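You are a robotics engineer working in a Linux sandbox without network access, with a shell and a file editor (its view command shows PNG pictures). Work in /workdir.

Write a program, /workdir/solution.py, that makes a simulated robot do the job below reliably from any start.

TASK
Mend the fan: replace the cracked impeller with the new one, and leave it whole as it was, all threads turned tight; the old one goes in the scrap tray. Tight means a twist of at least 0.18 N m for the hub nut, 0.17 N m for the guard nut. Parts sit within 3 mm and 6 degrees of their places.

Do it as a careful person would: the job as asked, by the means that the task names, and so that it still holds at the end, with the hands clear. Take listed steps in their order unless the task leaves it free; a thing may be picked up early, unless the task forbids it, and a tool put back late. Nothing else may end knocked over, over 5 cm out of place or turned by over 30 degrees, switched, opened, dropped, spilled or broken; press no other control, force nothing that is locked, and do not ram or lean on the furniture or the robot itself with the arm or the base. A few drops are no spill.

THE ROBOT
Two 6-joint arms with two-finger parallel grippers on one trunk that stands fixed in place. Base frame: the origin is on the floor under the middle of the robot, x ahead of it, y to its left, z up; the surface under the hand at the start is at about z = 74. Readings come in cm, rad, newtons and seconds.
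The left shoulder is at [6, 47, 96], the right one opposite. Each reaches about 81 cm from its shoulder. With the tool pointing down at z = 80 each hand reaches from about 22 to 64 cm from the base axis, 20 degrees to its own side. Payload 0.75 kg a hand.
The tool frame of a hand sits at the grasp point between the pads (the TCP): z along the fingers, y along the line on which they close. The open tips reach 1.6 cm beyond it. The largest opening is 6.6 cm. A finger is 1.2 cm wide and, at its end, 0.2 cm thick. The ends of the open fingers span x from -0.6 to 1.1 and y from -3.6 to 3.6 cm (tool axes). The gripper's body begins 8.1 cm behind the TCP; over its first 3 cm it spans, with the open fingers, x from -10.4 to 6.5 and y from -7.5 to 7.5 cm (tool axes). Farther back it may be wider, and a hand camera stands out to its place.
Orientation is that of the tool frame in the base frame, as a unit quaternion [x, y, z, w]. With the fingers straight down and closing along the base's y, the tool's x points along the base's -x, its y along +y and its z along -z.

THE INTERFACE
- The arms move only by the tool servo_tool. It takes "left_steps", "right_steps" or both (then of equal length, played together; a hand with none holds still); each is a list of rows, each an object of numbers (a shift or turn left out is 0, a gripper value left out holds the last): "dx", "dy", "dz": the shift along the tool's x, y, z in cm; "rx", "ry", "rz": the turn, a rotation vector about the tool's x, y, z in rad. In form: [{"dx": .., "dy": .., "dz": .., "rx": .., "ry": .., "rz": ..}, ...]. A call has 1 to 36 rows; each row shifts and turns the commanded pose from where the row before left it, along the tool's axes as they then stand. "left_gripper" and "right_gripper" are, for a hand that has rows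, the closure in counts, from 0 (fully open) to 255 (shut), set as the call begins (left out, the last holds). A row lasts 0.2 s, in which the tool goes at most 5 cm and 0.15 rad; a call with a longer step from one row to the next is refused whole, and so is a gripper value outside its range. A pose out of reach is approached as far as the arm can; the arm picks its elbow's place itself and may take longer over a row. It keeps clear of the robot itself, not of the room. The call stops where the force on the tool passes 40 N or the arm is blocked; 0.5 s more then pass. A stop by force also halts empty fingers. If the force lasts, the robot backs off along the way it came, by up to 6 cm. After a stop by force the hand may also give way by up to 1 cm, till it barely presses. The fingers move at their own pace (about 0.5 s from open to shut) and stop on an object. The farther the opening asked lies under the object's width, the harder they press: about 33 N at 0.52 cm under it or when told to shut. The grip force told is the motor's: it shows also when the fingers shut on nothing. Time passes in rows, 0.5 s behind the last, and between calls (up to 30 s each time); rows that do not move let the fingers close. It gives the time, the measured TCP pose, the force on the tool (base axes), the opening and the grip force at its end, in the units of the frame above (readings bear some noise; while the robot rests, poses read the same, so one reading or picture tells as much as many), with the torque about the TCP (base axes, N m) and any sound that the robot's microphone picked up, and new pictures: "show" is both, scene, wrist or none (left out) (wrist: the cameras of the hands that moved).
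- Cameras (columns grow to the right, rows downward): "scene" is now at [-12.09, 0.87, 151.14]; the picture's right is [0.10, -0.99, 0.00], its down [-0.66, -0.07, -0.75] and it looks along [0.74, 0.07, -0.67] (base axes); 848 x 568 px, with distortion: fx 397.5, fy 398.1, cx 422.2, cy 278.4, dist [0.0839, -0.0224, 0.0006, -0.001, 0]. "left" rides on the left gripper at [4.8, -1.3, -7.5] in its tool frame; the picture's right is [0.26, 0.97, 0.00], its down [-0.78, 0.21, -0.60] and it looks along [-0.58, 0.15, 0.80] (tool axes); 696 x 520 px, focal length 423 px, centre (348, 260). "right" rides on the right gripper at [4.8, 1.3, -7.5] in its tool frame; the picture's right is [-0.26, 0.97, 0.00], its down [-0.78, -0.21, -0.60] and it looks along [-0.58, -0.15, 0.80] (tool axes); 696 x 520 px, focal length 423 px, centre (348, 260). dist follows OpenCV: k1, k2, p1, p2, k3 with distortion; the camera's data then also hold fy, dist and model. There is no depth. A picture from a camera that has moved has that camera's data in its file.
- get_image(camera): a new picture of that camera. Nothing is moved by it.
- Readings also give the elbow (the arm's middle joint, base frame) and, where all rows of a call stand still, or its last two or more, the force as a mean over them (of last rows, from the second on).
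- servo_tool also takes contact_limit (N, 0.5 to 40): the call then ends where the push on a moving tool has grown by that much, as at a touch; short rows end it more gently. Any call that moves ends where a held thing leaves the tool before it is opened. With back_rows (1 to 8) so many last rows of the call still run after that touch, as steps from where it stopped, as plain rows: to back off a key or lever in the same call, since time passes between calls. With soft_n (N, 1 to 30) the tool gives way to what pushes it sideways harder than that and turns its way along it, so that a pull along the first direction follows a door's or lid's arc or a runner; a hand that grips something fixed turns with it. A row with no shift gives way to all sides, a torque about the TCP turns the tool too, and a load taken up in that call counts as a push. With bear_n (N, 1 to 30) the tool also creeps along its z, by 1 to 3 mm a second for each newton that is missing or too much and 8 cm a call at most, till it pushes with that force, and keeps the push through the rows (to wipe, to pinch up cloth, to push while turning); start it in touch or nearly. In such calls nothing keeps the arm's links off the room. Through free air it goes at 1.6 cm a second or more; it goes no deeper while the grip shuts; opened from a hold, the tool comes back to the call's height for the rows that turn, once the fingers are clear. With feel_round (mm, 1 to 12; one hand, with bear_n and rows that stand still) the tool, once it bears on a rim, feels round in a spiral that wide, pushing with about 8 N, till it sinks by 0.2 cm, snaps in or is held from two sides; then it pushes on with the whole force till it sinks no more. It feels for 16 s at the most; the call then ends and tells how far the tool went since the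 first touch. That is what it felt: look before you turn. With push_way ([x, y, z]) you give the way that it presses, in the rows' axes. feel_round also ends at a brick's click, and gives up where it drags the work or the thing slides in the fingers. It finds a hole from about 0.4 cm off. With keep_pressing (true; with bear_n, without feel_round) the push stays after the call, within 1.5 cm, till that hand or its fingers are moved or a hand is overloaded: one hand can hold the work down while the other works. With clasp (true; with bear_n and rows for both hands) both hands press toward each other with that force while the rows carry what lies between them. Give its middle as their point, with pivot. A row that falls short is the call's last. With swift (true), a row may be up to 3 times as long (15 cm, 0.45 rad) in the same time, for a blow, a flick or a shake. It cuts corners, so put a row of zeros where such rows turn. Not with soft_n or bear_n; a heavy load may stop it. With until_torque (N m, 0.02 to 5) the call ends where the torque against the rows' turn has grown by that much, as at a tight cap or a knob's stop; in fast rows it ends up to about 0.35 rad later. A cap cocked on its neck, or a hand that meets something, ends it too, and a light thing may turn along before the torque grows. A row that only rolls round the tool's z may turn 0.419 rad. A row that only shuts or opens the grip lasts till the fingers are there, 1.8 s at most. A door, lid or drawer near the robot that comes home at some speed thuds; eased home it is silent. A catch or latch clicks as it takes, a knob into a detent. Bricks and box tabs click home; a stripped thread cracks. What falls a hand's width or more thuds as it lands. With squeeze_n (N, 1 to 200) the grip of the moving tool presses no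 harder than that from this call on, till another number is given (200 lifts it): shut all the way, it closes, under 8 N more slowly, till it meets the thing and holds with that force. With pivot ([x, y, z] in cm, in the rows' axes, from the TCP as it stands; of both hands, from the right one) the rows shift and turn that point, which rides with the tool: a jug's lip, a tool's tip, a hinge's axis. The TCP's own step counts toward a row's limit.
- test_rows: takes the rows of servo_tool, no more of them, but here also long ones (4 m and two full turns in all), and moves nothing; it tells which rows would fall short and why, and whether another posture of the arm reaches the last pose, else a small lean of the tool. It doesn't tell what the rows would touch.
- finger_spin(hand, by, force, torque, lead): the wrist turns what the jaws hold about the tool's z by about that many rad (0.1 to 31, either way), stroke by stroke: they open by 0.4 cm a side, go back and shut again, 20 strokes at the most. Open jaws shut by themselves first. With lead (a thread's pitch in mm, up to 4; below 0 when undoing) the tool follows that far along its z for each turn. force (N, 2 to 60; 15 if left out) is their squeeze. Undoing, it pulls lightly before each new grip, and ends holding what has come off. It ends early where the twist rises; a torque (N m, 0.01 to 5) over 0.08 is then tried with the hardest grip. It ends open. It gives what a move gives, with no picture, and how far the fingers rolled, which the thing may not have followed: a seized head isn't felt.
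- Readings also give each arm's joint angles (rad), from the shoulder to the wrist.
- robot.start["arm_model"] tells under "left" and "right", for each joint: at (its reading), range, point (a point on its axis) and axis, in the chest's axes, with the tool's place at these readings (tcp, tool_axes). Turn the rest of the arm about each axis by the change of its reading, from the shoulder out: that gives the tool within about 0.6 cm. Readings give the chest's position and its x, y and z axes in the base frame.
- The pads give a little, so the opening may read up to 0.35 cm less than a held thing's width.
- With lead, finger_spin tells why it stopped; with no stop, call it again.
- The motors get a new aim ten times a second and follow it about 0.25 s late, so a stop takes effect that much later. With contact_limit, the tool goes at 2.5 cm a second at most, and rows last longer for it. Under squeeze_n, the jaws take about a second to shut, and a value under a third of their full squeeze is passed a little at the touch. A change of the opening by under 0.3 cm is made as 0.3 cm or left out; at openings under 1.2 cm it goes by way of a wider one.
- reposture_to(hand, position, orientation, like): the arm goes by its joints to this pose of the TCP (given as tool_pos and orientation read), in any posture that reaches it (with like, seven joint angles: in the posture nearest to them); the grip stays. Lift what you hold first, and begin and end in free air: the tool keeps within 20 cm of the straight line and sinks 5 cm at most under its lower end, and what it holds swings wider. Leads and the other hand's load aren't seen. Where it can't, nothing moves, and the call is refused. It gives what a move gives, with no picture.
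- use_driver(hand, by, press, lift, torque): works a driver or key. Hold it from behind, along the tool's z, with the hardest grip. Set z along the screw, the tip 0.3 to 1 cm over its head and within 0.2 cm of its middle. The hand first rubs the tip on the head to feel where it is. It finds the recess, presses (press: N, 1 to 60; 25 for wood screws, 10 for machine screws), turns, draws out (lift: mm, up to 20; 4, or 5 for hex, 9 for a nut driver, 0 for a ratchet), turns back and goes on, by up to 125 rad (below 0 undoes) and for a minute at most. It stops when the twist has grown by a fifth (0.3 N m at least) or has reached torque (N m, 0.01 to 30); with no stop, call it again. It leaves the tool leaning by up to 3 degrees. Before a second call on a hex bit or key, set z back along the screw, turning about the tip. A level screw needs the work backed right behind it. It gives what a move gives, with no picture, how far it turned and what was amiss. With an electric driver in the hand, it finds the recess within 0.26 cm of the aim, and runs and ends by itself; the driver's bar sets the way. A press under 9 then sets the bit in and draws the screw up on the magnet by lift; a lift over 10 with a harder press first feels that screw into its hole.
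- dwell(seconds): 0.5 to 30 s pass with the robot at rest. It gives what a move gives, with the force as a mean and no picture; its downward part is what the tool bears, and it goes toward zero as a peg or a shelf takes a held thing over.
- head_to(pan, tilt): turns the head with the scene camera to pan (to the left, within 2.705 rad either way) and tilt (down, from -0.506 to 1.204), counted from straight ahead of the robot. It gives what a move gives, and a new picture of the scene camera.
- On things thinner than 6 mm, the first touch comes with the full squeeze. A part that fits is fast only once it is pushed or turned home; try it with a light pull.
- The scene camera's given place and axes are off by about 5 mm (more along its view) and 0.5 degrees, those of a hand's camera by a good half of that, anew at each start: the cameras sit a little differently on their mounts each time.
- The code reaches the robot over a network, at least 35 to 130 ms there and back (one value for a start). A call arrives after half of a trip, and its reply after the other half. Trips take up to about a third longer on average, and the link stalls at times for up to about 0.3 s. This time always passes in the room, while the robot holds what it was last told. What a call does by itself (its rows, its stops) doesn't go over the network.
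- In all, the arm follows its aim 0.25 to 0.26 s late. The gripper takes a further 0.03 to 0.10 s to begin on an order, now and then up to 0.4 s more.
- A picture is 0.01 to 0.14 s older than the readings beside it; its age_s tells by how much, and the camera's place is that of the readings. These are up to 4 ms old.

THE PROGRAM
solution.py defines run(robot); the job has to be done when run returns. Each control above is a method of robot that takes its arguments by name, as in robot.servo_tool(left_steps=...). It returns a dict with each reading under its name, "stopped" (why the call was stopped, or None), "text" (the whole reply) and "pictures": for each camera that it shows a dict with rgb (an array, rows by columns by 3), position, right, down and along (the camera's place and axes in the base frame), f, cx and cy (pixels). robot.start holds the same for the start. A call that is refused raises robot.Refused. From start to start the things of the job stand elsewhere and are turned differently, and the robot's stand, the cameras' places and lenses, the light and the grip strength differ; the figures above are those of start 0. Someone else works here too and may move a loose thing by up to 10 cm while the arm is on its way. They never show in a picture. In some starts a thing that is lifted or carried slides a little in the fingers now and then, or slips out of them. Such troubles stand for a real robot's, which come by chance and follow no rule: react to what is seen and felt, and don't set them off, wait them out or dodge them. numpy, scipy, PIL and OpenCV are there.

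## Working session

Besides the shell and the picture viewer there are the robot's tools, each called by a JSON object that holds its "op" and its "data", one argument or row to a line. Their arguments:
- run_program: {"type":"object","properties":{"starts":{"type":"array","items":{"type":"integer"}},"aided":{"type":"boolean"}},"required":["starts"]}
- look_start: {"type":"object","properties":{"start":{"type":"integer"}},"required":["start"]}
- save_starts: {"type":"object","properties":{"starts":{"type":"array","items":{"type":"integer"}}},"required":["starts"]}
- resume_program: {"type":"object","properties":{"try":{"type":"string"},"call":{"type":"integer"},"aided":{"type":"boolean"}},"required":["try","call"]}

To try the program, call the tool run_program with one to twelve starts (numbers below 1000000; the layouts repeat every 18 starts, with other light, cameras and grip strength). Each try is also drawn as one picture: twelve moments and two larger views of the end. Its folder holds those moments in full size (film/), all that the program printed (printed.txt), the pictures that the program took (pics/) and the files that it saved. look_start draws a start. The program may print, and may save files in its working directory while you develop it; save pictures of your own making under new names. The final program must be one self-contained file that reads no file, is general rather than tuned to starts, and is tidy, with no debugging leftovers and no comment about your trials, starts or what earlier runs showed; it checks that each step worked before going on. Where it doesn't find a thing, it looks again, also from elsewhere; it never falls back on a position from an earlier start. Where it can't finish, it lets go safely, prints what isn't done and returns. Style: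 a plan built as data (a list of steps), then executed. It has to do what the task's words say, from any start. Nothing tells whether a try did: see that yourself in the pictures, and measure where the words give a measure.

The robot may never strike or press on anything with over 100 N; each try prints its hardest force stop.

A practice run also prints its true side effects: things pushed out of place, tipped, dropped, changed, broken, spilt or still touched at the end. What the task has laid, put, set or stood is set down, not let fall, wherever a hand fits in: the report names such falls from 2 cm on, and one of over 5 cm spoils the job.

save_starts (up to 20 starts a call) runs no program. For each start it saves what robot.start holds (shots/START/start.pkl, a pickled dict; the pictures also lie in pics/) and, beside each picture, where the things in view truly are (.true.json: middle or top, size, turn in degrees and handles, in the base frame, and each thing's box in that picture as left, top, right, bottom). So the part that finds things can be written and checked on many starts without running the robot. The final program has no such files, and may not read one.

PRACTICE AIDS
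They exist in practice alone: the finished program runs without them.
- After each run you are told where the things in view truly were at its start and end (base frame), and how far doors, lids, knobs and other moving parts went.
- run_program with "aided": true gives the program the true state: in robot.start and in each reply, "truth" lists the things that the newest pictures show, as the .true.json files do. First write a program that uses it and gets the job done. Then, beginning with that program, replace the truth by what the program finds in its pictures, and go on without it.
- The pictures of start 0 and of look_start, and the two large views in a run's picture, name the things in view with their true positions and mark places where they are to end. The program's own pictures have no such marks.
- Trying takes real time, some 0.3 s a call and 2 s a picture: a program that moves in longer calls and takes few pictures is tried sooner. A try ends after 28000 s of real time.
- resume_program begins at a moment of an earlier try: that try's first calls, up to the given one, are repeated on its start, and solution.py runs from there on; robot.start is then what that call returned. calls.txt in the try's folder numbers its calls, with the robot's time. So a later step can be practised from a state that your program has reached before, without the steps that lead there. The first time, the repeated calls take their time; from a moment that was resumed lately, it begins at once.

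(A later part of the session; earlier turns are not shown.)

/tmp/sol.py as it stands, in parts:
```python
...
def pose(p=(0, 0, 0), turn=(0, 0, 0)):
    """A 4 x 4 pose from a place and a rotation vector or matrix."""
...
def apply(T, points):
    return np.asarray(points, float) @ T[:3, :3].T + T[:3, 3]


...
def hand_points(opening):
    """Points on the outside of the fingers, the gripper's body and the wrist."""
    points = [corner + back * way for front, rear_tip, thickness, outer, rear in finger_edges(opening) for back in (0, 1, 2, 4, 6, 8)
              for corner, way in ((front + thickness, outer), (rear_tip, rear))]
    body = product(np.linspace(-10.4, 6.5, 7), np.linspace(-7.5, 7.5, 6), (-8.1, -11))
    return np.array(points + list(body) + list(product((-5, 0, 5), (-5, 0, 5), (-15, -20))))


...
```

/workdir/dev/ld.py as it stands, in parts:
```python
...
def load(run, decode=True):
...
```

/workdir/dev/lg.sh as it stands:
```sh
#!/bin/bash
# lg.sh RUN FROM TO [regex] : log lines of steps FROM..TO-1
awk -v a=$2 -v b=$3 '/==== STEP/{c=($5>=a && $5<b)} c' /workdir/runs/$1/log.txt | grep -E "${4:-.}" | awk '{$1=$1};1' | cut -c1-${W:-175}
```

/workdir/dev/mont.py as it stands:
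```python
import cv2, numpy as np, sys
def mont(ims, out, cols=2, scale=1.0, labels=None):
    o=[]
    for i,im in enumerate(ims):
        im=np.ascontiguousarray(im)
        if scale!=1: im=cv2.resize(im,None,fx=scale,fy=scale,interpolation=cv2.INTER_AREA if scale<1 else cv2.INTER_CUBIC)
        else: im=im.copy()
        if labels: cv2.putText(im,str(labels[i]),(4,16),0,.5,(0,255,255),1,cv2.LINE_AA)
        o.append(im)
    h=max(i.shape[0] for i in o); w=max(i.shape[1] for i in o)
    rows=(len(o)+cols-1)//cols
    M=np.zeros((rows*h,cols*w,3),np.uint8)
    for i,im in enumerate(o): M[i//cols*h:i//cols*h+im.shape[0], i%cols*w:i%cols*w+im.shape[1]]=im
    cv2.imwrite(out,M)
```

```bash
cd /workdir && grep -h -A8 "find_tray" runs/059_start44/log.txt | head -9 | cut -c1-160; for r in runs/05[349]_start*; do echo -n "${r:5} "; grep -h -m1 -E "= \[.*\]@-?[0-9]+\[" $r/log.txt | awk '{$1=$2="";print}' | tr -d '\n'; grep -h -B1 -m1 "lift  R cracked" $r/log.txt | head -1 | grep -o "n[0-9]* \[[^]]*\]" | tr -d '\n';  grep -h -m1 "lower R 7.50" $r/log.txt | grep -o "p \[[^]]*\]"; done 2>/dev/null | cut -c1-150; sed -n '/^def tray/,/^$/p' src/p3_shapes.py; sed -n '/^def spot_tray/,/^$/p' src/p5_survey.py
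```

```text
  710.1 #520   find_tray  
  710.1 #520     seek  . scrap tray 
  710.1 #521     = (.,[ 38.25 -16.5   74.  ]@76)
  710.1 #521     handy_turn  R cracked impeller [ 38.25 -16.5   74.4 ]@76 [-1.33  0.    4.37]@129 2.70  = (0,4.36)
  716.8 #522     travel R [ 38.35 -17.19  87.91]@98 93.66 6.60  = p [ 38.61 -17.14  88.67] F [1.2 0.  1.3] w 6.61
  716.8 #523   = [ 36.93 -17.52  72.55]@164[37.3, -16.5, 75.7]
  716.8 #523   take_off_impeller  
  721.3 #524     travel R [32.86 11.03 91.71]@85 93.66 5.60  = p [32.87 10.92 92.36] F [ 0.2 -1.3  0. ] w 5.60
  721.3 #525     sight_fan  R 90 turns=(-0.10,-0.05,0,0.05,0.10) lifts=(-1,0,1) = sup 0.84 n179 [32.34 12.21 74.4 ]@-49 tilt 2.5 true [32.8, 11.2] y-47.0 t0
053_start20 n176 [34.19  9.71 79.91]p [ 36.33 -21.93  79.04]
053_start21 n170 [33.8   8.29 79.71]p [ 38.15 -19.04  79.09]
053_start22 n166 [34.01  9.87 79.72]p [ 37.07 -24.25  78.85]
053_start23 053_start24 n174 [34.01 11.02 80.1 ]p [ 44.36 -24.78  79.29]
053_start25 n175 [33.45 11.3  80.21]p [ 39.11 -16.99  79.65]
053_start26 n172 [34.94 12.13 80.4 ]p [ 34.43 -16.3   81.73]
053_start27 n175 [34.57 11.02 79.64]053_start29 n181 [32.62 10.64 79.69]p [ 39.66 -26.19  78.95]
053_start30 n171 [33.06 11.28 79.65]p [ 43.14 -17.89  78.87]
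053_start31 n179 [34.57 10.19 79.5 ]p [ 45.42 -18.76  78.6 ]
053_start32 054_start20   = [ 37.44 -22.68 73.73]@4[36.4, -22.1, 75.7]n175 [33.28 10.01 79.94]p [ 37.44 -22.77  79.23]
054_start23   = [ 40.42 -11.96 74.37]@79[40.0, -12.1, 75.7]n178 [36.23 15.42 80.47]p [ 40.5  -12.77  79.18]
054_start26   = [ 37.56 -16.13 74.06]@74[37.3, -16.5, 75.7]n170 [35.06 12.08 80.4 ]p [ 37.67 -16.82  79.15]
054_start27   = [ 42.07 -22.3 73.5 ]@60[42.1, -22.1, 75.7]n174 [35.28 11.39 79.65]p [ 42.44 -22.57  78.69]
054_start28   = [ 43.1 -20.23 73.71]@68[43.4, -19.8, 75.7]n167 [35.29  8.73 79.39]p [ 43.1  -20.31  78.86]
054_start29   = [ 39.91 -26.33 73.54]@67[39.6, -25.7, 75.7]n187 [31.73 10.14 79.7 ]p [ 40.06 -26.38  78.91]
054_start31   = [ 45.58 -18.28 73.86]@99[46.4, -18.1, 75.7]n182 [35.04 11.1  79.45]p [ 45.45 -18.6   78.97]
054_start32   = [ 42.21 -25.03 73.98]@117[41.8, -25.2, 75.7]n168 [33.97  9.34 80.12]p [ 42.08 -25.27  79.04]
054_start33   = [ 37.26 -30.3 73.75]@94[36.9, -30.0, 75.7]n177 [33.96  7.32 79.48]p [ 37.06 -30.36  79.08]
054_start34   = [ 45.59 -25.65 74.32]@93[45.6, -26.2, 75.7]n174 [35.63  9.1  80.54]p [ 45.54 -26.02  79.21]
054_start35 054_start36   = [ 43.91 -22.79 73.6 ]@66[43.3, -22.5, 75.7]n174 [33.37 11.03 79.62]p [ 43.91 -22.81  78.8 ]
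059_start37   = [ 36.87 -15.92 73.66]@88[37.0, -15.7, 75.7]n170 [32.58  8.54 79.49]p [ 36.81 -15.9   79.18]
059_start39 059_start40   = [ 37.06 -24.52 73.66]@88[37.2, -24.1, 75.7]n162 [34.63 10.29 79.73]p [ 36.96 -24.83  78.74]
059_start42   = [ 44.75 -24.14 74.27]@96[44.4, -24.6, 75.7]n182 [34.71 11.82 80.08]p [ 44.64 -24.64  79.21]
059_start43   = [ 39.37 -16.93 74.07]@100[39.0, -17.6, 75.7]n176 [32.51  9.77 80.12]p [ 38.89 -17.71  80.  ]
059_start44   = [ 36.93 -17.52 72.55]@164[37.3, -16.5, 75.7]n170 [32.7  11.58 80.4 ]p [ 36.86 -18.12  79.14]
059_start48   = [ 43.51 -17.17 73.97]@94[43.5, -17.1, 75.7]n174 [33.43 11.91 79.67]p [ 43.47 -17.75  79.11]
059_start49   = [ 45.58 -18.25 73.88]@99[46.4, -18.1, 75.7]n177 [34.91 10.49 79.44]p [ 45.67 -18.53  78.89]
059_start50 059_start52   = [ 45.48 -25.66 74.3 ]@93[45.6, -26.2, 75.7]n171 [34.13  8.69 80.55]p [ 45.51 -26.23  79.39]
059_start53   = [ 42.81 -16.09 73.63]@71[42.2, -16.0, 75.7]n171 [34.81 14.5  80.02]p [ 42.64 -16.6   78.72]
059_start54   = [ 43.86 -22.8 73.5 ]@66[43.3, -22.5, 75.7]n189 [34.69 13.16 79.68]p [ 43.95 -22.73  79.34]
def tray(eye):
    return slab(eye, (D.tray_x, D.tray_y), D.tray_belly, D.tray_top, 1.5, RED)

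def spot_tray(view):
    """The red rectangle, also where much of it is hidden."""
    chart = Chart(view, D.tray_top - 0.5)
    evidence = chart.red.astype(np.float32) - chart.wood
    around = np.stack(np.meshgrid(*[np.arange(-16, 16.1, CELL)] * 2, indexing="ij"), -1)
    found = []
    for turn in np.radians(np.arange(0, 180, 4)):
        beyond = (np.abs(around @ spin(turn)[:2, :2]) - (D.tray_x, D.tray_y)).max(2)
        score = cv2.filter2D(evidence, -1, np.float32(np.where(beyond < 0, 1, -1) * (beyond < 2)), borderType=cv2.BORDER_CONSTANT)
        best = np.unravel_index(score.argmax(), score.shape)
        found.append((score[best], turn, GRID[best], (chart.red & (distance_from(GRID[best]) < 13)).sum() * CELL ** 2))
    _, turn, middle, area = max(found, key=lambda f: f[0])
    return pose(np.r_[middle, TABLE]) @ spin(turn) if area > 25 else None
```

```bash
cd /workdir && W=210 dev/lg.sh 059_start39 8 9 | grep -v "settle\|handy\|centre\|stroke\|regrip\|parking" | sed -n '12,75p'
```

```text
391.6 #311 sight L guard nut0 = sup 0.74 n36 [42.71 8.82 84.93]@-131 ang 1307 slack 1307 angerr 2 true [42.7, 8.3, 86.1] y135.0 t0 off [-0.08 -0.06 3.09]
399.6 #314 sight L guard nut0 = sup 0.76 n36 [42.71 8.81 85.01]@-162 ang 1635 slack 1635 angerr -1 true [42.7, 8.3, 86.1] y106.0 t0 off [-0.09 0.02 3.14]
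407.6 #317 sight L guard nut0 = sup 0.75 n36 [42.72 8.8 85.07]@168 ang 1965 slack 1965 angerr 0 true [42.7, 8.3, 86.2] y75.0 t0 off [-0.17 0.01 3.07]
411.5 #318 lift L guard nut0 2.40 0.30 6
417.7 #326 pull L 2.40 0.30 6 [ 0.03 -0.03 1. ] = False p [42.71 8.75 89.63] F [-1.3 1.3 -2. ] w 2.30
417.7 #327 sight_load L = sup 0.91 n25 held [-0.27 0.03 3.25]@162 tilt 3.3 w 2.30
417.7 #327 = True
417.7 #327 park guard nut0
417.7 #327 take L guard nut0
417.7 #327 set_down L guard nut0
417.7 #327 hover L guard nut0
422.0 #328 travel L [56.8 42.51 83.38]@-48 93.63 None = p [56.95 42.24 83.99] F [ 1.2 -0.5 0.5] w 2.30
423.4 #331 REPLY stopped in row 1 (left hand): the held thing left the tool; the commanded pose is now the measured one ['stopped in row 1 (left hand): the held thing left the tool; the commanded pose is now th
423.4 #331 !! lower Trouble('the guard nut slipped out of the fingers')
423.4 #331 back_off False
427.2 #334 find_fan L
433.2 #335 travel L [ 32.48 8.64 101.88]@125 93.63 3.20 = p [ 32.45 8.99 101.66] F [-2.2 2.7 -0.7] w 3.20
433.2 #336 sight_fan L 72 turns=(-0.08,0,0.08) lifts=(-1,0,1) = sup 0.73 n366 [32.49 9.46 73.85]@3 tilt 1.6 true [32.8, 8.4] y0.0 t0
433.2 #336 ==== STEP 8 take off guard nut 1
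433.2 #336 take_off_nut 0
433.2 #336 unscrew guard nut0
433.2 #336 park guard nut0
433.2 #336 take L guard nut0
433.2 #336 hunt L guard nut0
438.5 #337 travel L [44.62 52.58 96.97]@125 93.35 6.60 = p [44.47 52.66 97.08] F [-2.8 -1.1 -0.3] w 6.59
438.5 #338 suspects . guard nut0 = ([63.17 45.44 74. ]@0)
438.5 #338 inspect L guard nut0 [63.17 45.44 74. ]@0
440.7 #339 travel L [57.5 50.23 84.03]@125 93.35 6.60 = p [57.93 50.47 84.88] F [0.8 0.1 1.2] w 6.59
440.7 #340 suspects . guard nut0 = ([63.81 44.68 74. ]@0)
447.2 #341 travel L [51.41 31.6 98.47]@-145 93.35 6.60 = p [51.28 31.82 97.37] F [-0.4 0.6 -1.7] w 6.59
447.2 #342 suspects . guard nut0 = ([62.54 45.43 74. ]@0)
447.2 #342 = [63.82 47.45 73.5 ]@52 axis [-0.43 -0.9 -0. ]
447.2 #342 choose_grip L guard nut0
447.2 #342 = [63.82 47.45 73.5 ]@52 ang 2266 slack 2266 headerr 174 true [64.1, 44.6, 75.2] y148.0 t93 axis [-0.43 -0.9 -0. ] hold (array([0.94, 0.25, 0.23]), array([ 0.13, -0.31, -0.94]))
447.2 #342 = [63.82 47.45 73.5 ]@52 ang 2266 slack 2266 headerr 174 true [64.1, 44.6, 75.2] y148.0 t93 axis [-0.43 -0.9 -0. ] hold (array([0.94, 0.25, 0.23]), array([ 0.13, -0.31, -0.94]))
455.0 #343 travel L [62.16 48.13 80.17]@61 93.35 4.00 = p [62.61 48.21 80.82] F [ 1. -0.4 0.6] w 4.02
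455.0 #344 sight L guard nut0 75 (0) (-1,0,1) (1,1,1,0.05,0.05,0.10) = sup 0.95 n63 [64.46 45.09 74.94]@-99 ang 2266 slack 2266 headerr 23 true [64.1, 44.6, 75.2] y148.0 t93 off [-0.56 1.32 6.76]
455.0 #344 pick L guard nut0 -2.80 None 7.00
458.4 #346 sight L guard nut0 = sup 0.86 n63 [64.46 45.18 74.94]@-116 ang 2266 slack 2266 headerr 6 true [64.1, 44.6, 75.2] y148.0 t93 off [ 1.59 -0.09 3.24]
464.6 #349 sight L guard nut0 = sup 0.84 n62 [64.52 45.22 74.93]@-116 ang 2266 slack 2266 headerr 6 true [64.1, 44.6, 75.2] y148.0 t93 off [ 1.56 -0.05 1.02]
470.7 #352 sight L guard nut0 = sup 0.85 n62 [64.51 45.22 74.92]@-117 ang 2266 slack 2266 headerr 5 true [64.1, 44.6, 75.2] y148.0 t93 off [ 1.8 -0.03 0.96]
476.9 #355 sight L guard nut0 = sup 0.87 n62 [64.57 45.21 74.91]@-117 ang 2266 slack 2266 headerr 5 true [64.1, 44.6, 75.2] y148.0 t93 off [ 1.78 -0.04 0.98]
483.1 #358 sight L guard nut0 = sup 0.85 n62 [64.57 45.23 74.91]@-117 ang 2266 slack 2266 headerr 5 true [64.1, 44.6, 75.2] y148.0 t93 off [ 1.81 -0.08 0.95]
484.3 #359 lift L guard nut0 7.00 1.00 15
492.6 #366 pull L 7.00 1.00 15 [0. 0. 1.] = False p [63.11 44.26 80.1 ] F [ 0.2 -0.4 -1.4] w 2.30
492.6 #366 right_load L
492.6 #366 = True
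492.6 #366 set_down L guard nut0
492.6 #366 hover L guard nut0
496.5 #367 travel L [57.02 43.18 82.31]@60 93.35 None = p [57.44 43.24 81.39] F [ 0.6 -1. 1.1] w 2.30
502.1 #375 lower L 5.50 0.30 6 = True p [57.23 43.27 76.42] F [-7.7 0.1 8.9] w 2.30
502.1 #375 let_go L
504.8 #377 hunt L guard nut0
507.8 #378 travel L [52.76 58.05 96.97]@90 93.35 6.60 = p [53. 58.12 94.71] F [ 3.9 0.9 -0.1] w 6.59
507.8 #379 suspects . guard nut0 = ([57.12 43.54 74. ]@0)
507.8 #379 inspect L guard nut0 [57.12 43.54 74. ]@0
509.8 #380 travel L [55.2 50.72 84.03]@90 93.35 6.60 = p [55.6 51.01 83.2 ] F [0.9 0.5 0.4] w 6.59
509.8 #381 suspects . guard nut0 = ([57.11 43.53 74. ]@0)
515.1 #382 travel L [46.48 40.72 88.84]@180 93.35 6.60 = p [46.67 41.12 87.89] F [0.9 0.1 1.9] w 6.59
515.1 #383 suspects . guard nut0 = ([56.21 43.99 74. ]@0)
515.1 #383 = [57.55 45.27 73.72]@-125 axis [-0.52 -0.77 0.37]
515.1 #383 choose_grip L guard nut0
515.1 #383 = [57.55 45.27 73.72]@-125 ang 2266 slack 2266 headerr -8 true [57.1, 43.6, 75.1] y153.0 t68 axis [-0.52 -0.77 0.37] hold (array([ 0.72, -0. , -0.7 ]), array([ 0.21, 0.31, -0.93]))
515.1 #383 = [57.55 45.27 73.72]@-125 ang 2266 slack 2266 headerr -8 true [57.1, 43.6, 75.1] y153.0 t68 axis [-0.52 -0.77 0.37] hold (array([ 0.72, -0. , -0.7 ]), array([ 0.21, 0.31, -0.93]))
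```

```bash
cd /workdir && W=230 dev/lg.sh 059_start39 8 9 | grep -v "handy\|centre\|stroke\|regrip\|parking\|REPLY\|find_fan\|STEP\|take_off\|unscrew\|park g" | awk '$1>515.1' | cut -c1-200 | sed -n '1,62p'
```

```text
521.3 #384 travel L [55.16 41.76 80.98]@56 93.35 4.00 = p [55.51 42.21 79.98] F [0.8 0.8 1.1] w 4.02
521.3 #385 sight L guard nut0 75 (0) (-1,0,1) (1,1,1,0.05,0.05,0.10) = sup 0.87 n63 [57.65 44.99 74.44]@-124 ang 2266 slack 2266 headerr -7 true [57.1, 43.6, 75.1] y153.0 t68 off [1. 0.19 6.48]
521.3 #385 pick L guard nut0 -2.80 None 7.00
527.5 #387 settle L [55.99 42.5 78.52]@56 0.20 = miss [ 0.16 -0.14 0.35] lag [ 0.09 -0.18 0.46]
527.5 #388 sight L guard nut0 = sup 0.84 n63 [57.69 44.96 74.45]@-125 ang 2266 slack 2266 headerr -8 true [57.1, 43.6, 75.1] y153.0 t68 off [1.32 0.31 4.56]
533.7 #390 settle L [55.99 42.48 78.53]@56 0.20 = miss [ 0.12 0.1 -0.06] lag [0.08 0.1 0.46]
533.7 #391 sight L guard nut0 = sup 0.87 n63 [57.66 44.95 74.44]@-124 ang 2266 slack 2266 headerr -7 true [57.1, 43.6, 75.1] y153.0 t68 off [1.29 0.04 5.03]
539.8 #393 settle L [56.53 43.26 76.22]@56 0.12 = miss [-0.04 0. -0.02] lag [-0.18 0.07 0.07]
539.8 #394 sight L guard nut0 = sup 0.85 n63 [57.76 44.91 74.46]@-123 ang 2266 slack 2266 headerr -6 true [57.1, 43.6, 75.1] y153.0 t68 off [1.19 0.06 2.43]
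546.0 #396 settle L [56.7 43.23 76.29]@57 0.12 = miss [-0.21 0.06 -0.01] lag [-0.24 0.06 0.11]
546.0 #397 sight L guard nut0 = sup 0.86 n63 [57.73 44.83 74.43]@-123 ang 2266 slack 2266 headerr -6 true [57.1, 43.6, 75.1] y153.0 t68 off [ 1.03 -0.21 2.41]
552.1 #399 settle L [56.68 43.16 76.27]@57 0.12 = miss [0.06 0.02 0.23] lag [-0.04 0.01 0.46]
552.1 #400 sight L guard nut0 = sup 0.71 n63 [57.75 44.83 74.43]@-124 ang 2266 slack 2266 headerr -7 true [57.1, 43.6, 75.1] y153.0 t68 off [1.33 0.04 2.22]
555.3 #401 settle L [56.64 43.2 76.28]@56 0.12 = miss [0.05 0.04 0.01] lag [0.01 0.05 0.47]
555.3 #402 sight L guard nut0 = sup 0.86 n63 [57.73 44.85 74.39]@-123 ang 2266 slack 2266 headerr -6 true [57.1, 43.6, 75.1] y153.0 t68 off [1.24 0.01 2.48]
556.4 #403 lift L guard nut0 7.00 1.00 15
563.4 #409 !! pull Trouble('the guard nut slipped out of the fingers')
563.4 #409 back_off False
571.7 #413 travel L [ 32.49 9.46 101.6 ]@125 93.35 3.20 = p [ 32.48 9.91 101.71] F [-2. 2.7 -1. ] w 3.20
571.7 #414 sight_fan L 72 turns=(-0.08,0,0.08) lifts=(-1,0,1) = sup 0.69 n367 [32.5 9.5 73.81]@3 tilt 1.8 true [32.8, 8.4] y0.0 t0
571.7 #414 take L guard nut0
571.7 #414 hunt L guard nut0
576.9 #415 travel L [45.29 55.25 96.97]@125 93.31 6.60 = p [44.93 55.17 97.25] F [-2.8 -0.2 -1. ] w 6.59
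576.9 #416 suspects . guard nut0 = ([52.5 38.58 74. ]@0)
576.9 #416 inspect L guard nut0 [52.5 38.58 74. ]@0
579.3 #417 travel L [46.78 43.32 84.03]@125 93.31 6.60 = p [47.29 43.31 85.19] F [0.3 0.5 1.5] w 6.59
579.3 #418 suspects . guard nut0 = ([52.2 38.82 74. ]@0)
584.1 #419 travel L [57.23 44.3 84.03]@35 93.31 6.60 = p [57.33 44.26 85.45] F [-0.1 0.3 1.4] w 6.59
584.1 #420 suspects . guard nut0 = ([52.14 38.2 74. ]@0)
584.1 #420 = [51.7 36.85 74.78]@-97 axis [ 0.25 0.97 -0.01]
584.1 #420 choose_grip L guard nut0
584.1 #420 = [51.7 36.85 74.78]@-97 ang 2266 slack 2266 headerr 3 true [52.4, 38.5, 75.2] y170.0 t93 axis [ 0.25 0.97 -0.01] hold (array([ 0.64, 0. , -0.76]), array([-0.2 , -0.75, -0.63]))
584.1 #420 = [51.7 36.85 74.78]@-97 ang 2266 slack 2266 headerr 3 true [52.4, 38.5, 75.2] y170.0 t93 axis [ 0.25 0.97 -0.01] hold (array([ 0.64, 0. , -0.76]), array([-0.2 , -0.75, -0.63]))
594.0 #422 travel L [53.53 43.81 79.31]@-105 93.31 4.00 = p [53.76 43.81 80.45] F [0.6 0.7 0.1] w 4.02
594.0 #423 sight L guard nut0 75 (0) (-1,0,1) (1,1,1,0.05,0.05,0.10) = sup 0.85 n62 [51.9 37.05 75.43]@-105 ang 2266 slack 2266 headerr -5 true [52.4, 38.5, 75.2] y170.0 t93 off [0.57 0.14 8.6 ]
594.0 #423 pick L guard nut0 -2.80 None 7.00
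600.2 #425 settle L [53.22 41.54 77.59]@-107 0.20 = miss [-0.09 -0.07 -0.03] lag [-0.22 0.08 -0.09]
600.2 #426 sight L guard nut0 = sup 0.87 n62 [52.04 37.17 75.52]@-106 ang 2266 slack 2266 headerr -6 true [52.4, 38.5, 75.2] y170.0 t93 off [ 1.07 -0.05 4.96]
606.3 #428 settle L [52.82 39.74 76.13]@-107 0.12 = miss [-0.26 0.21 -0.81] lag [-0.73 0.51 -1.7 ]
606.3 #429 sight L guard nut0 = sup 0.78 n63 [52.1 37.24 75.54]@-105 ang 2266 slack 2266 headerr -5 true [52.4, 38.5, 75.2] y170.0 t93 off [0.3 0.29 2.83]
612.5 #431 settle L [52.83 39.83 76.14]@-106 0.12 = miss [-0.45 0.35 -0.82] lag [-1.62 1.21 -3.35]
612.5 #432 sight L guard nut0 = sup 0.84 n63 [52.14 37.21 75.54]@-105 ang 2266 slack 2266 headerr -5 true [52.4, 38.5, 75.2] y170.0 t93 off [0.29 0.49 2.85]
614.1 #433 !! settle Trouble('the left arm was stopped: stopped in row 5 (left hand): the force on the tool passed its limit at 41 N (the readings are from after the stop); the commanded pose is now t
614.1 #433 back_off True
622.8 #437 travel L [ 32.5 9.5 101.56]@125 93.31 3.20 = p [30.64 11.07 97.79] F [-2.2 2.5 0. ] w 3.20
622.8 #438 sight_fan L 72 turns=(-0.08,0,0.08) lifts=(-1,0,1) = sup 0.71 n352 [32.58 9.51 73.83]@3 tilt 2.2 true [32.8, 8.4] y0.0 t0
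622.8 #438 take L guard nut0
629.6 #439 travel L [54.2 44.49 79.45]@-106 93.33 4.00 = p [52.58 45.73 77.31] F [-8.8 -2.3 12.1] w 4.02
629.6 #440 sight L guard nut0 75 (0) (-1,0,1) (1,1,1,0.05,0.05,0.10) = sup 1.00 n30 [52.19 37.32 75.68]@-105 ang 2266 slack 2266 headerr -5 true [52.4, 38.5, 75.2] y170.0 t93 off [ 3.33 -1.81 7.69]
629.6 #440 pick L guard nut0 -2.80 None 7.00
636.0 #442 settle L [53.5 41.84 77.79]@-106 0.20 = miss [0.46 1.19 0.74] lag [-0.73 -1.21 -1.33]
636.0 #443 sight L guard nut0 = sup 0.85 n63 [52.1 37.21 75.51]@-105 ang 2266 slack 2266 headerr -5 true [52.4, 38.5, 75.2] y170.0 t93 off [ 0.78 -0.15 3.8 ]
642.2 #445 settle L [53.39 41.77 77.54]@-106 0.20 = miss [0.17 0.95 0.42] lag [-0.13 0.81 -0.59]
642.2 #446 sight L guard nut0 = sup 0.78 n63 [52.07 37.22 75.55]@-105 ang 2266 slack 2266 headerr -5 true [52.4, 38.5, 75.2] y170.0 t93 off [0.87 0.06 4. ]
648.4 #448 settle L [53.37 41.78 77.56]@-106 0.20 = miss [ 0.02 -0.27 0.17] lag [ 0.08 -0.01 0.07]
648.4 #449 sight L guard nut0 = sup 0.88 n60 [52.06 37.15 75.55]@-106 ang 2266 slack 2266 headerr -6 true [52.4, 38.5, 75.2] y170.0 t93 off [ 1.38 -0.1 5.21]
651.5 #450 settle L [53.42 41.71 77.52]@-107 0.20 = miss [0.02 0.03 0.08] lag [0.1 0.02 0.15]
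651.5 #451 sight L guard nut0 = sup 0.90 n63 [52.06 37.19 75.56]@-106 ang 2266 slack 2266 headerr -6 true [52.4, 38.5, 75.2] y170.0 t93 off [ 1.09 -0. 4.93]
657.6 #453 settle L [52.83 39.78 76.09]@-107 0.12 = miss [-0.81 -1.53 -1.04] lag [-1.54 -3.04 -1.97]
657.6 #454 sight L guard nut0 = sup 0.89 n63 [52.12 37.21 75.58]@-105 ang 2266 slack 2266 headerr -5 true [52.4, 38.5, 75.2] y170.0 t93 off [1.2 0.43 4.46]
661.8 #456 !! settle Trouble('the left arm was stopped: stopped in row 3 (left hand): the force on the tool passed its limit at 44 N (the readings are from after the stop); the commanded pose is now t
661.8 #456 back_off False
```

```bash
cd /workdir && grep -n -A16 "^def hand_points" src/*.py | cut -d- -f3- | cut -c1-170; grep -n -A3 "^def tip\|^DOWNWARD\|^FINGER_TIP" src/*.py | cut -c1-160; python3 dev/pv.py 059_start39 429 432 -n 2>&1 | tail -1; sed -n 1,200p src/p5_survey.py
```

```text
src/p2_vision.py:270:def hand_points(opening):
    """Points on the outside of the fingers, the gripper's body and the wrist."""
    points = [corner + back * way for front, rear_tip, thickness, outer, rear in finger_edges(opening) for back in (0, 1, 2, 4, 6, 8)
              for corner, way in ((front + thickness, outer), (rear_tip, rear))]
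    body = product(np.linspace(-10.4, 6.5, 7), np.linspace(-7.5, 7.5, 6), (-8.1, -11))
    return np.array(points + list(body) + list(product((-5, 0, 5), (-5, 0, 5), (-15, -20))))
src/p1_geometry.py:33:def tip(angle):
src/p1_geometry.py-34-    return pose(turn=(0, angle, 0))
src/p1_geometry.py-35-
src/p1_geometry.py-36-
--
src/p1_geometry.py:71:DOWNWARD = pose(turn=(np.pi, 0, 0))      # a tool that points down, its x along the x of the thing
src/p1_geometry.py-72-
src/p1_geometry.py-73-
--
src/p2_vision.py:244:FINGER_TIP = 1.755
src/p2_vision.py-245-
src/p2_vision.py-246-
src/p2_vision.py-247-def finger_edges(opening):
pv.py: error: argument -n: expected one argument
# ---------------------------------------------------------------- charts of the table

CELL = 0.25
ROBOT_FRONT = 18.0
GRID = np.stack(np.meshgrid(np.arange(10, 90, CELL), np.arange(-60, 80, CELL), indexing="ij"), -1)
Patch = namedtuple("Patch", "middle area points")


def undistorted(picture):
    lens = np.array([[picture["f"], 0, picture["cx"] - 0.5], [0, picture.get("fy", picture["f"]), picture["cy"] - 0.5], [0, 0, 1]])
    even = lens.copy()
    even[1, 1] = picture["f"]
    rgb = cv2.undistort(picture["rgb"], lens, np.array(picture.get("dist", np.zeros(5)), float), None, even)
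    return View(dict(picture, rgb=rgb), camera_pose(picture))


def cells(points):
    index = np.round((np.asarray(points)[..., :2] - GRID[0, 0]) / CELL).astype(int)
    return tuple(np.moveaxis(np.clip(index, 0, np.array(GRID.shape[:2]) - 1), -1, 0))


def distance_from(point):
    return np.linalg.norm(GRID - np.asarray(point)[:2], axis=2)


def patches(mask, least, most=np.inf):
    labels, count = ndimage.label(mask)
    areas = np.bincount(labels.ravel()) * CELL ** 2
    found = [GRID[labels == n] for n in range(1, count + 1) if least < areas[n] < most]
    return [Patch(points.mean(0), len(points) * CELL ** 2, points) for points in found]


class Chart:
    """A picture spread out on a level plane at some height over the table, and sorted by colour."""

    def __init__(self, view, height=0.0):
        points = np.dstack([GRID, np.full(GRID.shape[:2], TABLE + height)])
        tone = cv2.remap(view.tone, view.project(points).astype(np.float32), None, cv2.INTER_LINEAR, borderMode=cv2.BORDER_REPLICATE)
        r, g, b = np.moveaxis(2 * np.log(tone), -1, 0)
        self.seen = view.sees(points.reshape(-1, 3)).reshape(GRID.shape[:2])
        warm = self.seen & (r - b > 0.2) & (r - g < 0.4)
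        red, blue, light = (x - (np.median(x[warm]) if warm.any() else 0) for x in (r - g, b - r, g))
        self.wood = self.seen & (np.abs(red) < 0.14) & (np.abs(blue) < 0.22) & (light > -0.8)
        self.blue = self.seen & (blue > 0.9)
        self.red = self.seen & (red > 0.5)
        self.white = self.seen & (blue > 0.22) & (blue < 0.6) & (light > -0.15)


def spot_fan(view):
    """The closed fan: three blue nuts on a triangle, and the plate that tells which of them is the first."""
    nuts = [patch.middle for patch in patches(Chart(view, D.nut_seat + 1.6).blue, 2, 20)]
    fits = []
    for trio in combinations(nuts, 3):
        middle = np.mean(trio, 0)
        if all(abs(length(a - b) - D.post_r * 3 ** 0.5) < 1.5 for a, b in combinations(trio, 2)):
            turn = np.angle(sum(complex(*(nut - middle)) ** 3 for nut in trio)) / 3
            fits += [refine([(view, plate)], pose(np.r_[middle, TABLE]) @ spin(turn + k * THIRD), (1, 1, 0.01, 0.001, 0.001, 0.04), (4, 3, 2, 2))
                     for k in range(3)]
    return best(fits).pose if fits else None


def spot_tray(view):
    """The red rectangle, also where much of it is hidden."""
    chart = Chart(view, D.tray_top - 0.5)
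    evidence = chart.red.astype(np.float32) - chart.wood
    around = np.stack(np.meshgrid(*[np.arange(-16, 16.1, CELL)] * 2, indexing="ij"), -1)
    found = []
    for turn in np.radians(np.arange(0, 180, 4)):
        beyond = (np.abs(around @ spin(turn)[:2, :2]) - (D.tray_x, D.tray_y)).max(2)
        score = cv2.filter2D(evidence, -1, np.float32(np.where(beyond < 0, 1, -1) * (beyond < 2)), borderType=cv2.BORDER_CONSTANT)
        best = np.unravel_index(score.argmax(), score.shape)
        found.append((score[best], turn, GRID[best], (chart.red & (distance_from(GRID[best]) < 13)).sum() * CELL ** 2))
    _, turn, middle, area = max(found, key=lambda f: f[0])
    return pose(np.r_[middle, TABLE]) @ spin(turn) if area > 25 else None


def spot_impeller(view):
    """A white patch as wide as an impeller, with wood between its blades."""
    for patch in patches(ndimage.binary_closing(Chart(view, 1.5).white, iterations=2), 50, 190):
        middle, radius = cv2.minEnclosingCircle(patch.points.astype(np.float32))
        if 6 < radius < 9 and patch.area > 0.35 * np.pi * radius ** 2:
            return pose(np.r_[middle, TABLE])


def spot_nuts(view, colour, radius, height):
    """The patches of a colour that are as large as a nut would be at this height."""
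    chart = Chart(view, height + 1.2)
    return [patch.middle for patch in patches(chart.blue if colour == BLUE else chart.red, 2.2 * radius ** 2, 9 * radius ** 2)]


def covered(points):
    """The cells within the convex hull of some points."""
    mask = np.zeros(GRID.shape[:2], np.uint8)
    cv2.fillConvexPoly(mask, cv2.convexHull(np.int32(np.column_stack(cells(points)[::-1]))), 1)
    return mask > 0


def clearance(free):
    """How far each cell is from the nearest thing; below zero inside of things."""
    return CELL * (ndimage.distance_transform_edt(free) - ndimage.distance_transform_edt(~free))


def free_table(view, fan):
    """The bare table as it would be without the fan; what the fan hides is taken to be like what lies next to it."""
    hidden = np.any([covered(view.on_plane(view.project(apply(fan, hull)), TABLE)) for hull in FAN_HULLS], 0)
    nearest = ndimage.distance_transform_edt(ndimage.binary_dilation(hidden, iterations=5), return_distances=False, return_indices=True)
    return ndimage.binary_closing(Chart(view).wood, iterations=2)[tuple(nearest)] | covered(apply(fan, PLATE_CORNERS))


def working_shift(free, fan, shoulders, slide=None):
    """The shift that brings all nuts within the left arm's reach and keeps the plate clear of things.

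    With a slide, the fan gets room for that; without, its middle comes as near to the right arm as it can.
    """
    near = GRID[..., 0] < 27.5                                # the plate may overhang the table's near edge
    room = clearance(np.where(near, free[cells((27.5, 0))[0]] & (GRID[..., 0] > ROBOT_FRONT), free))
    rim = apply(fan, np.concatenate([np.linspace(a, b, 12) for a, b in zip(PLATE_CORNERS, np.roll(PLATE_CORNERS, 1, 0))]))[:, :2]
    shifts = np.stack(np.meshgrid(*[np.arange(-25, 25.1, 0.5)] * 2), -1).reshape(-1, 2)
    stations = [shifts / 2, shifts] + ([] if slide is None else [shifts + slide[:2]])
    clear = np.min([room[cells(rim + station[:, None])].min(1) for station in stations], 0)
    left = np.max([np.linalg.norm((fan @ post(k))[:2, 3] + shifts - shoulders[0], axis=1) for k in range(3)], 0)
    right = np.linalg.norm(fan[:2, 3] + shifts - shoulders[1], axis=1) if slide is None else 0

    def excess(x):
        return np.maximum(x, 0)

    cost = (np.linalg.norm(shifts, axis=1) + 20 * excess(left - 55) + 10 * excess(1.5 - clear)
            + 10 * excess(ROBOT_FRONT + 14 - fan[0, 3] - shifts[:, 0]) + 2 * excess(right - 62) + 5 * excess(right - 67))
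    return np.r_[shifts[cost.argmin()], 0]
```

```bash
cd /workdir && cat > /tmp/a.py <<'E'
import pickle, sys, numpy as np
sys.path.insert(0,'/workdir'); import solution as S
np.set_printoptions(precision=2, suppress=True)
f = open('runs/059_start39/rec.pkl', 'rb'); n = -1
while True:
    name, kw, r = pickle.load(f)
    if name == 'note': continue
    n += 1
    if n in (357, 401, 425, 427, 428, 430, 431, 433):
        T = S.pose(r['left_tool_pos'], S.Rotation.from_quat(r['left_orientation']).as_matrix())
        P = S.apply(T, S.hand_points(4.0)); i = P[:, 2].argmin()
        print(n, T[:3, 3], 'x', T[:3, 0], 'y', T[:3, 1], 'z', T[:3, 2], 'low', P[i, 2].round(2), S.hand_points(4.0)[i], 'F', r['left_wrist_force'], 'M', r['left_torque'], np.round(r['left_joint angles'], 1))
    if n > 434: break
E
python3 /tmp/a.py; python3 dev/pv.py 059_start39 358 402 429 432 | tail -1
```

```text
357 [63.6  44.05 76.26] x [ 0.52  0.82 -0.25] y [ 0.85 -0.46  0.26] z [ 0.1  -0.35 -0.93] low 73.87 [ 0.73 -2.2   1.75] F [-10.7, -0.3, 20.0] M [0.29, 0.71, 0.2] [-0.1  1.   0.   1.   0.4  1.1 -2.3]
401 [56.59 43.16 76.27] x [0.53 0.77 0.35] y [ 0.83 -0.56 -0.01] z [ 0.19  0.3  -0.93] low 74.53 [-0.25  1.99  1.75] F [-0.5, 0.0, 0.1] M [0.02, -0.03, -0.03] [ 0.2  0.7  0.   1.5 -0.5  0.8 -1.6]
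425 [53.31 41.61 77.62] x [-0.17 -0.57  0.8 ] y [-0.96  0.29  0.  ] z [-0.23 -0.77 -0.6 ] low 74.1 [-10.4  -7.5  -8.1] F [-1.6, 0.4, 0.4] M [0.04, -0.03, -0.01] [-0.2  1.   0.   1.2  0.8  1.5  0.8]
427 [53.07 39.51 76.92] x [-0.18 -0.55  0.81] y [-0.96  0.29 -0.01] z [-0.23 -0.78 -0.58] low 73.08 [-10.4   7.5  -8.1] F [-0.6, -1.1, 9.1] M [1.2, -0.35, 0.11] [-0.2  1.   0.   1.2  0.8  1.5  0.8]
428 [53.08 39.53 76.94] x [-0.18 -0.55  0.81] y [-0.96  0.29 -0.01] z [-0.23 -0.78 -0.58] low 73.08 [-10.4   7.5  -8.1] F [-5.5, -1.4, 15.4] M [1.95, -0.45, 0.52] [-0.2  1.   0.   1.2  0.8  1.5  0.8]
430 [53.26 39.48 76.97] x [-0.18 -0.55  0.82] y [-0.96  0.28 -0.02] z [-0.22 -0.79 -0.58] low 73.02 [-10.4   7.5  -8.1] F [-5.3, -3.6, 21.2] M [2.79, -0.62, 0.61] [-0.2  1.   0.   1.2  0.8  1.5  0.8]
431 [53.28 39.48 76.96] x [-0.18 -0.55  0.82] y [-0.96  0.28 -0.02] z [-0.22 -0.79 -0.58] low 73.03 [-10.4   7.5  -8.1] F [-5.9, -4.1, 31.6] M [4.17, -0.87, 0.67] [-0.2  1.   0.   1.2  0.8  1.5  0.8]
433 [53.32 39.49 77.08] x [-0.17 -0.55  0.82] y [-0.96  0.28 -0.02] z [-0.22 -0.79 -0.57] low 73.04 [-10.4   7.5  -8.1] F [-1.4, 0.4, 3.6] M [0.76, -0.12, 0.46] [-0.2  1.   0.   1.2  0.8  1.5  0.8]usage: pv.py [-h] [-c C] [-s S] [-n N] [-g G] [-b B] run sel
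pv.py: error: unrecognized arguments: 402 429 432
```

View /workdir/v/a.png

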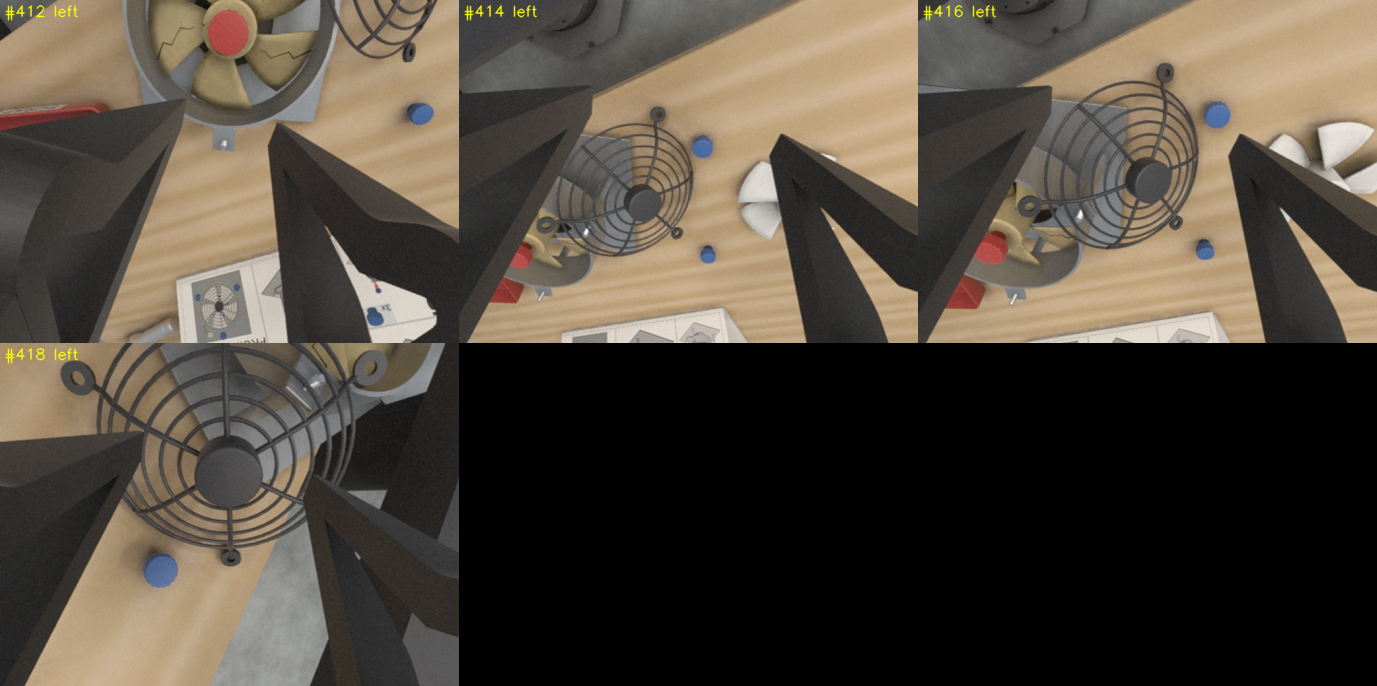

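```bash
cd /workdir && W=200 dev/lg.sh 059_start50 11 13 | grep -v "handy\|centre\|stroke\|regrip\|parking\|REPLY\|find_fan\|take_off\|unscrew\|settle\|sight L hub" | cut -c1-190 | sed -n '6,62p'
```

```text
626.3 #434 sight L guard = sup 0.59 n273 [33.7 8.09 84.09]@-3 true [34.8, 8.5, 86.3] y-91.0 t0 off [-0.05 -0.15 4.71]
632.7 #437 sight L guard = sup 0.57 n285 [33.7 8.06 84.08]@-3 true [34.8, 8.5, 86.3] y-91.0 t0 off [-0.44 -0.25 4.68]
639.0 #440 sight L guard = sup 0.61 n271 [33.74 8.06 84.08]@-3 true [34.8, 8.5, 86.3] y-91.0 t0 off [-0.05 0.13 4.97]
641.0 #441 lift L guard 2.80 0.40 15
647.8 #448 pull L 2.80 0.40 15 [-0.01 0.02 1. ] = False p [33.54 8.45 90.83] F [-0.7 -0.6 -2.4] w 3.80
647.8 #449 sight_load L = sup 0.67 n249 held [-0.1 0.03 4.96]@180 tilt 1.0 w 3.80
647.8 #449 = True
647.8 #449 park guard
647.8 #449 take L guard
647.8 #449 set_down L guard
647.8 #449 hover L guard
651.2 #450 !! travel Trouble('the guard slipped out of the fingers')
651.2 #450 back_off False
655.8 #453 travel L [ 33.97 7.72 101.71]@126 99.96 3.20 = p [ 33.88 8.02 101.65] F [-1.2 3.5 0. ] w 3.20
655.8 #454 sight_fan L 72 turns=(-0.08,0,0.08) lifts=(-1,0,1) = sup 0.58 n213 [34.03 7.54 73.86]@-3 tilt 1.7 true [33.8, 8.6] y-1.0 t0
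655.8 #454 ==== STEP 11 take off the guard
655.8 #454 park guard
655.8 #454 take L guard
655.8 #454 hunt L guard
658.8 #455 travel L [26.45 26.27 97.07]@126 99.86 6.60 = p [26.43 26.09 97.1 ] F [ 0.9 -1.6 0.8] w 6.60
658.8 #456 suspects . guard = ([33.59 8.58 85.62]@118)
658.8 #456 inspect L guard [33.59 8.58 85.62]@118
662.8 #457 travel L [ 25.36 15.56 101.75]@125 99.86 6.60 = p [ 25.32 16. 101.49] F [-1.1 1.6 -1.1] w 6.60
662.8 #458 suspects . guard = ([33.82 8.36 85.44]@-2)
662.8 #458 = [33.82 8.36 85.44]@-2 axis [-0.01 0.02 1. ]
662.8 #458 choose_grip L guard
662.8 #458 = [33.82 8.36 85.44]@-2 true [35.0, 9.3, 87.5] y-90.0 t0 axis [-0.01 0.02 1. ] hold (array([-0., 0., -1.]), array([ 0.01, -0.02, -1. ]))
662.8 #458 = [33.82 8.36 85.44]@-2 true [35.0, 9.3, 87.5] y-90.0 t0 axis [-0.01 0.02 1. ] hold (array([-0., 0., -1.]), array([ 0.01, -0.02, -1. ]))
671.7 #459 travel L [33.74 8.53 96.26]@-77 99.86 6.00 = p [33.89 8.31 96.54] F [0.3 0. 0.5] w 6.00
671.7 #460 sight L guard 75 (-0.10,0,0.10) (-1,0,1) (1,1,1,0.05,0.05,0.10) = sup 0.68 n361 [33.98 8.89 85.26]@-2 true [35.0, 9.3, 87.5] y-90.0 t0 off [-1.04 -0.1 11.25]
671.7 #460 pick L guard None None 7.00
679.6 #463 sight L guard = sup 0.78 n307 [33.87 9.02 85.28]@-2 true [35.0, 9.3, 87.5] y-90.0 t0 off [-0.19 0.18 7.28]
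683.2 #465 sight L guard = sup 0.80 n306 [33.87 8.97 85.27]@-2 true [35.0, 9.3, 87.5] y-90.0 t0 off [0.07 0.02 7.28]
689.5 #468 sight L guard = sup 0.62 n288 [33.85 9.02 85.28]@-2 true [35.0, 9.3, 87.5] y-90.0 t0 off [-0.04 -0.01 4.99]
690.9 #469 lift L guard 7.00 1.00 15
699.2 #476 pull L 7.00 1.00 15 [0. 0. 1.] = False p [33.7 9.27 96.06] F [ 0.9 -1.3 -2.2] w 3.79
699.2 #477 sight_load L = sup 0.58 n244 held [-0.02 0.01 4.99]@-75 tilt 0.2 w 3.79
699.2 #477 = True
699.2 #477 set_down L guard
699.2 #477 hover L guard
709.0 #478 travel L [57.78 51.44 84.86]@-15 99.86 None = p [57.82 51.19 84.78] F [-0.6 0.1 0. ] w 3.79
709.0 #479 sight_load L = sup 0.76 n244 held [-0.02 0.01 4.99]@-75 tilt 1.2 w 3.79
717.5 #489 lower L 5.50 0.30 6 = True p [57.95 51.11 79. ] F [-2.3 -1. 7. ] w 3.79
717.5 #489 let_go L
720.6 #492 sight L guard 30 (-0.10,-0.05,0,0.05,0.10) = sup 0.83 n260 [58. 51.13 73.86]@61 true [58.4, 52.0, 76.1] y-28.0 t0 off [ 1.01 -0.69 6.4 ]
720.6 #492 choose_grip L guard
720.6 #492 = [58. 51.13 73.86]@61 true [58.4, 52.0, 76.1] y-28.0 t0 axis [-0.03 -0. 1. ] hold None
720.6 #492 ==== STEP 12 take off the hub nut
720.6 #492 straddle hub nut 2.88
733.2 #494 travel L [33.74 7.92 89.52]@-40 93.36 4.00 = p [34. 7.72 90.12] F [ 0.5 -0.2 1.5] w 3.98
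733.2 #495 sight_fan L 45 turns=(-0.05,0,0.05) = sup 0.97 n169 [33.74 7.99 73.9 ]@-3 tilt 1.3 true [33.8, 8.6] y-1.0 t0
746.8 #502 creep hub nut 0.50 inf
752.3 #509 = 0.14
752.3 #509 spin_to hub nut 39.58
807.2 #530 lift L hub nut 2.40 0.30 6
813.7 #538 pull L 2.40 0.30 6 [-0.01 0.02 1. ] = False p [33.46 8.71 89.06] F [ 0.6 0.2 -1.9] w 2.83
813.7 #539 sight_load L = sup 0.89 n28 held [0.02 0.03 2.79]@152 tilt 0.4 w 2.83
```

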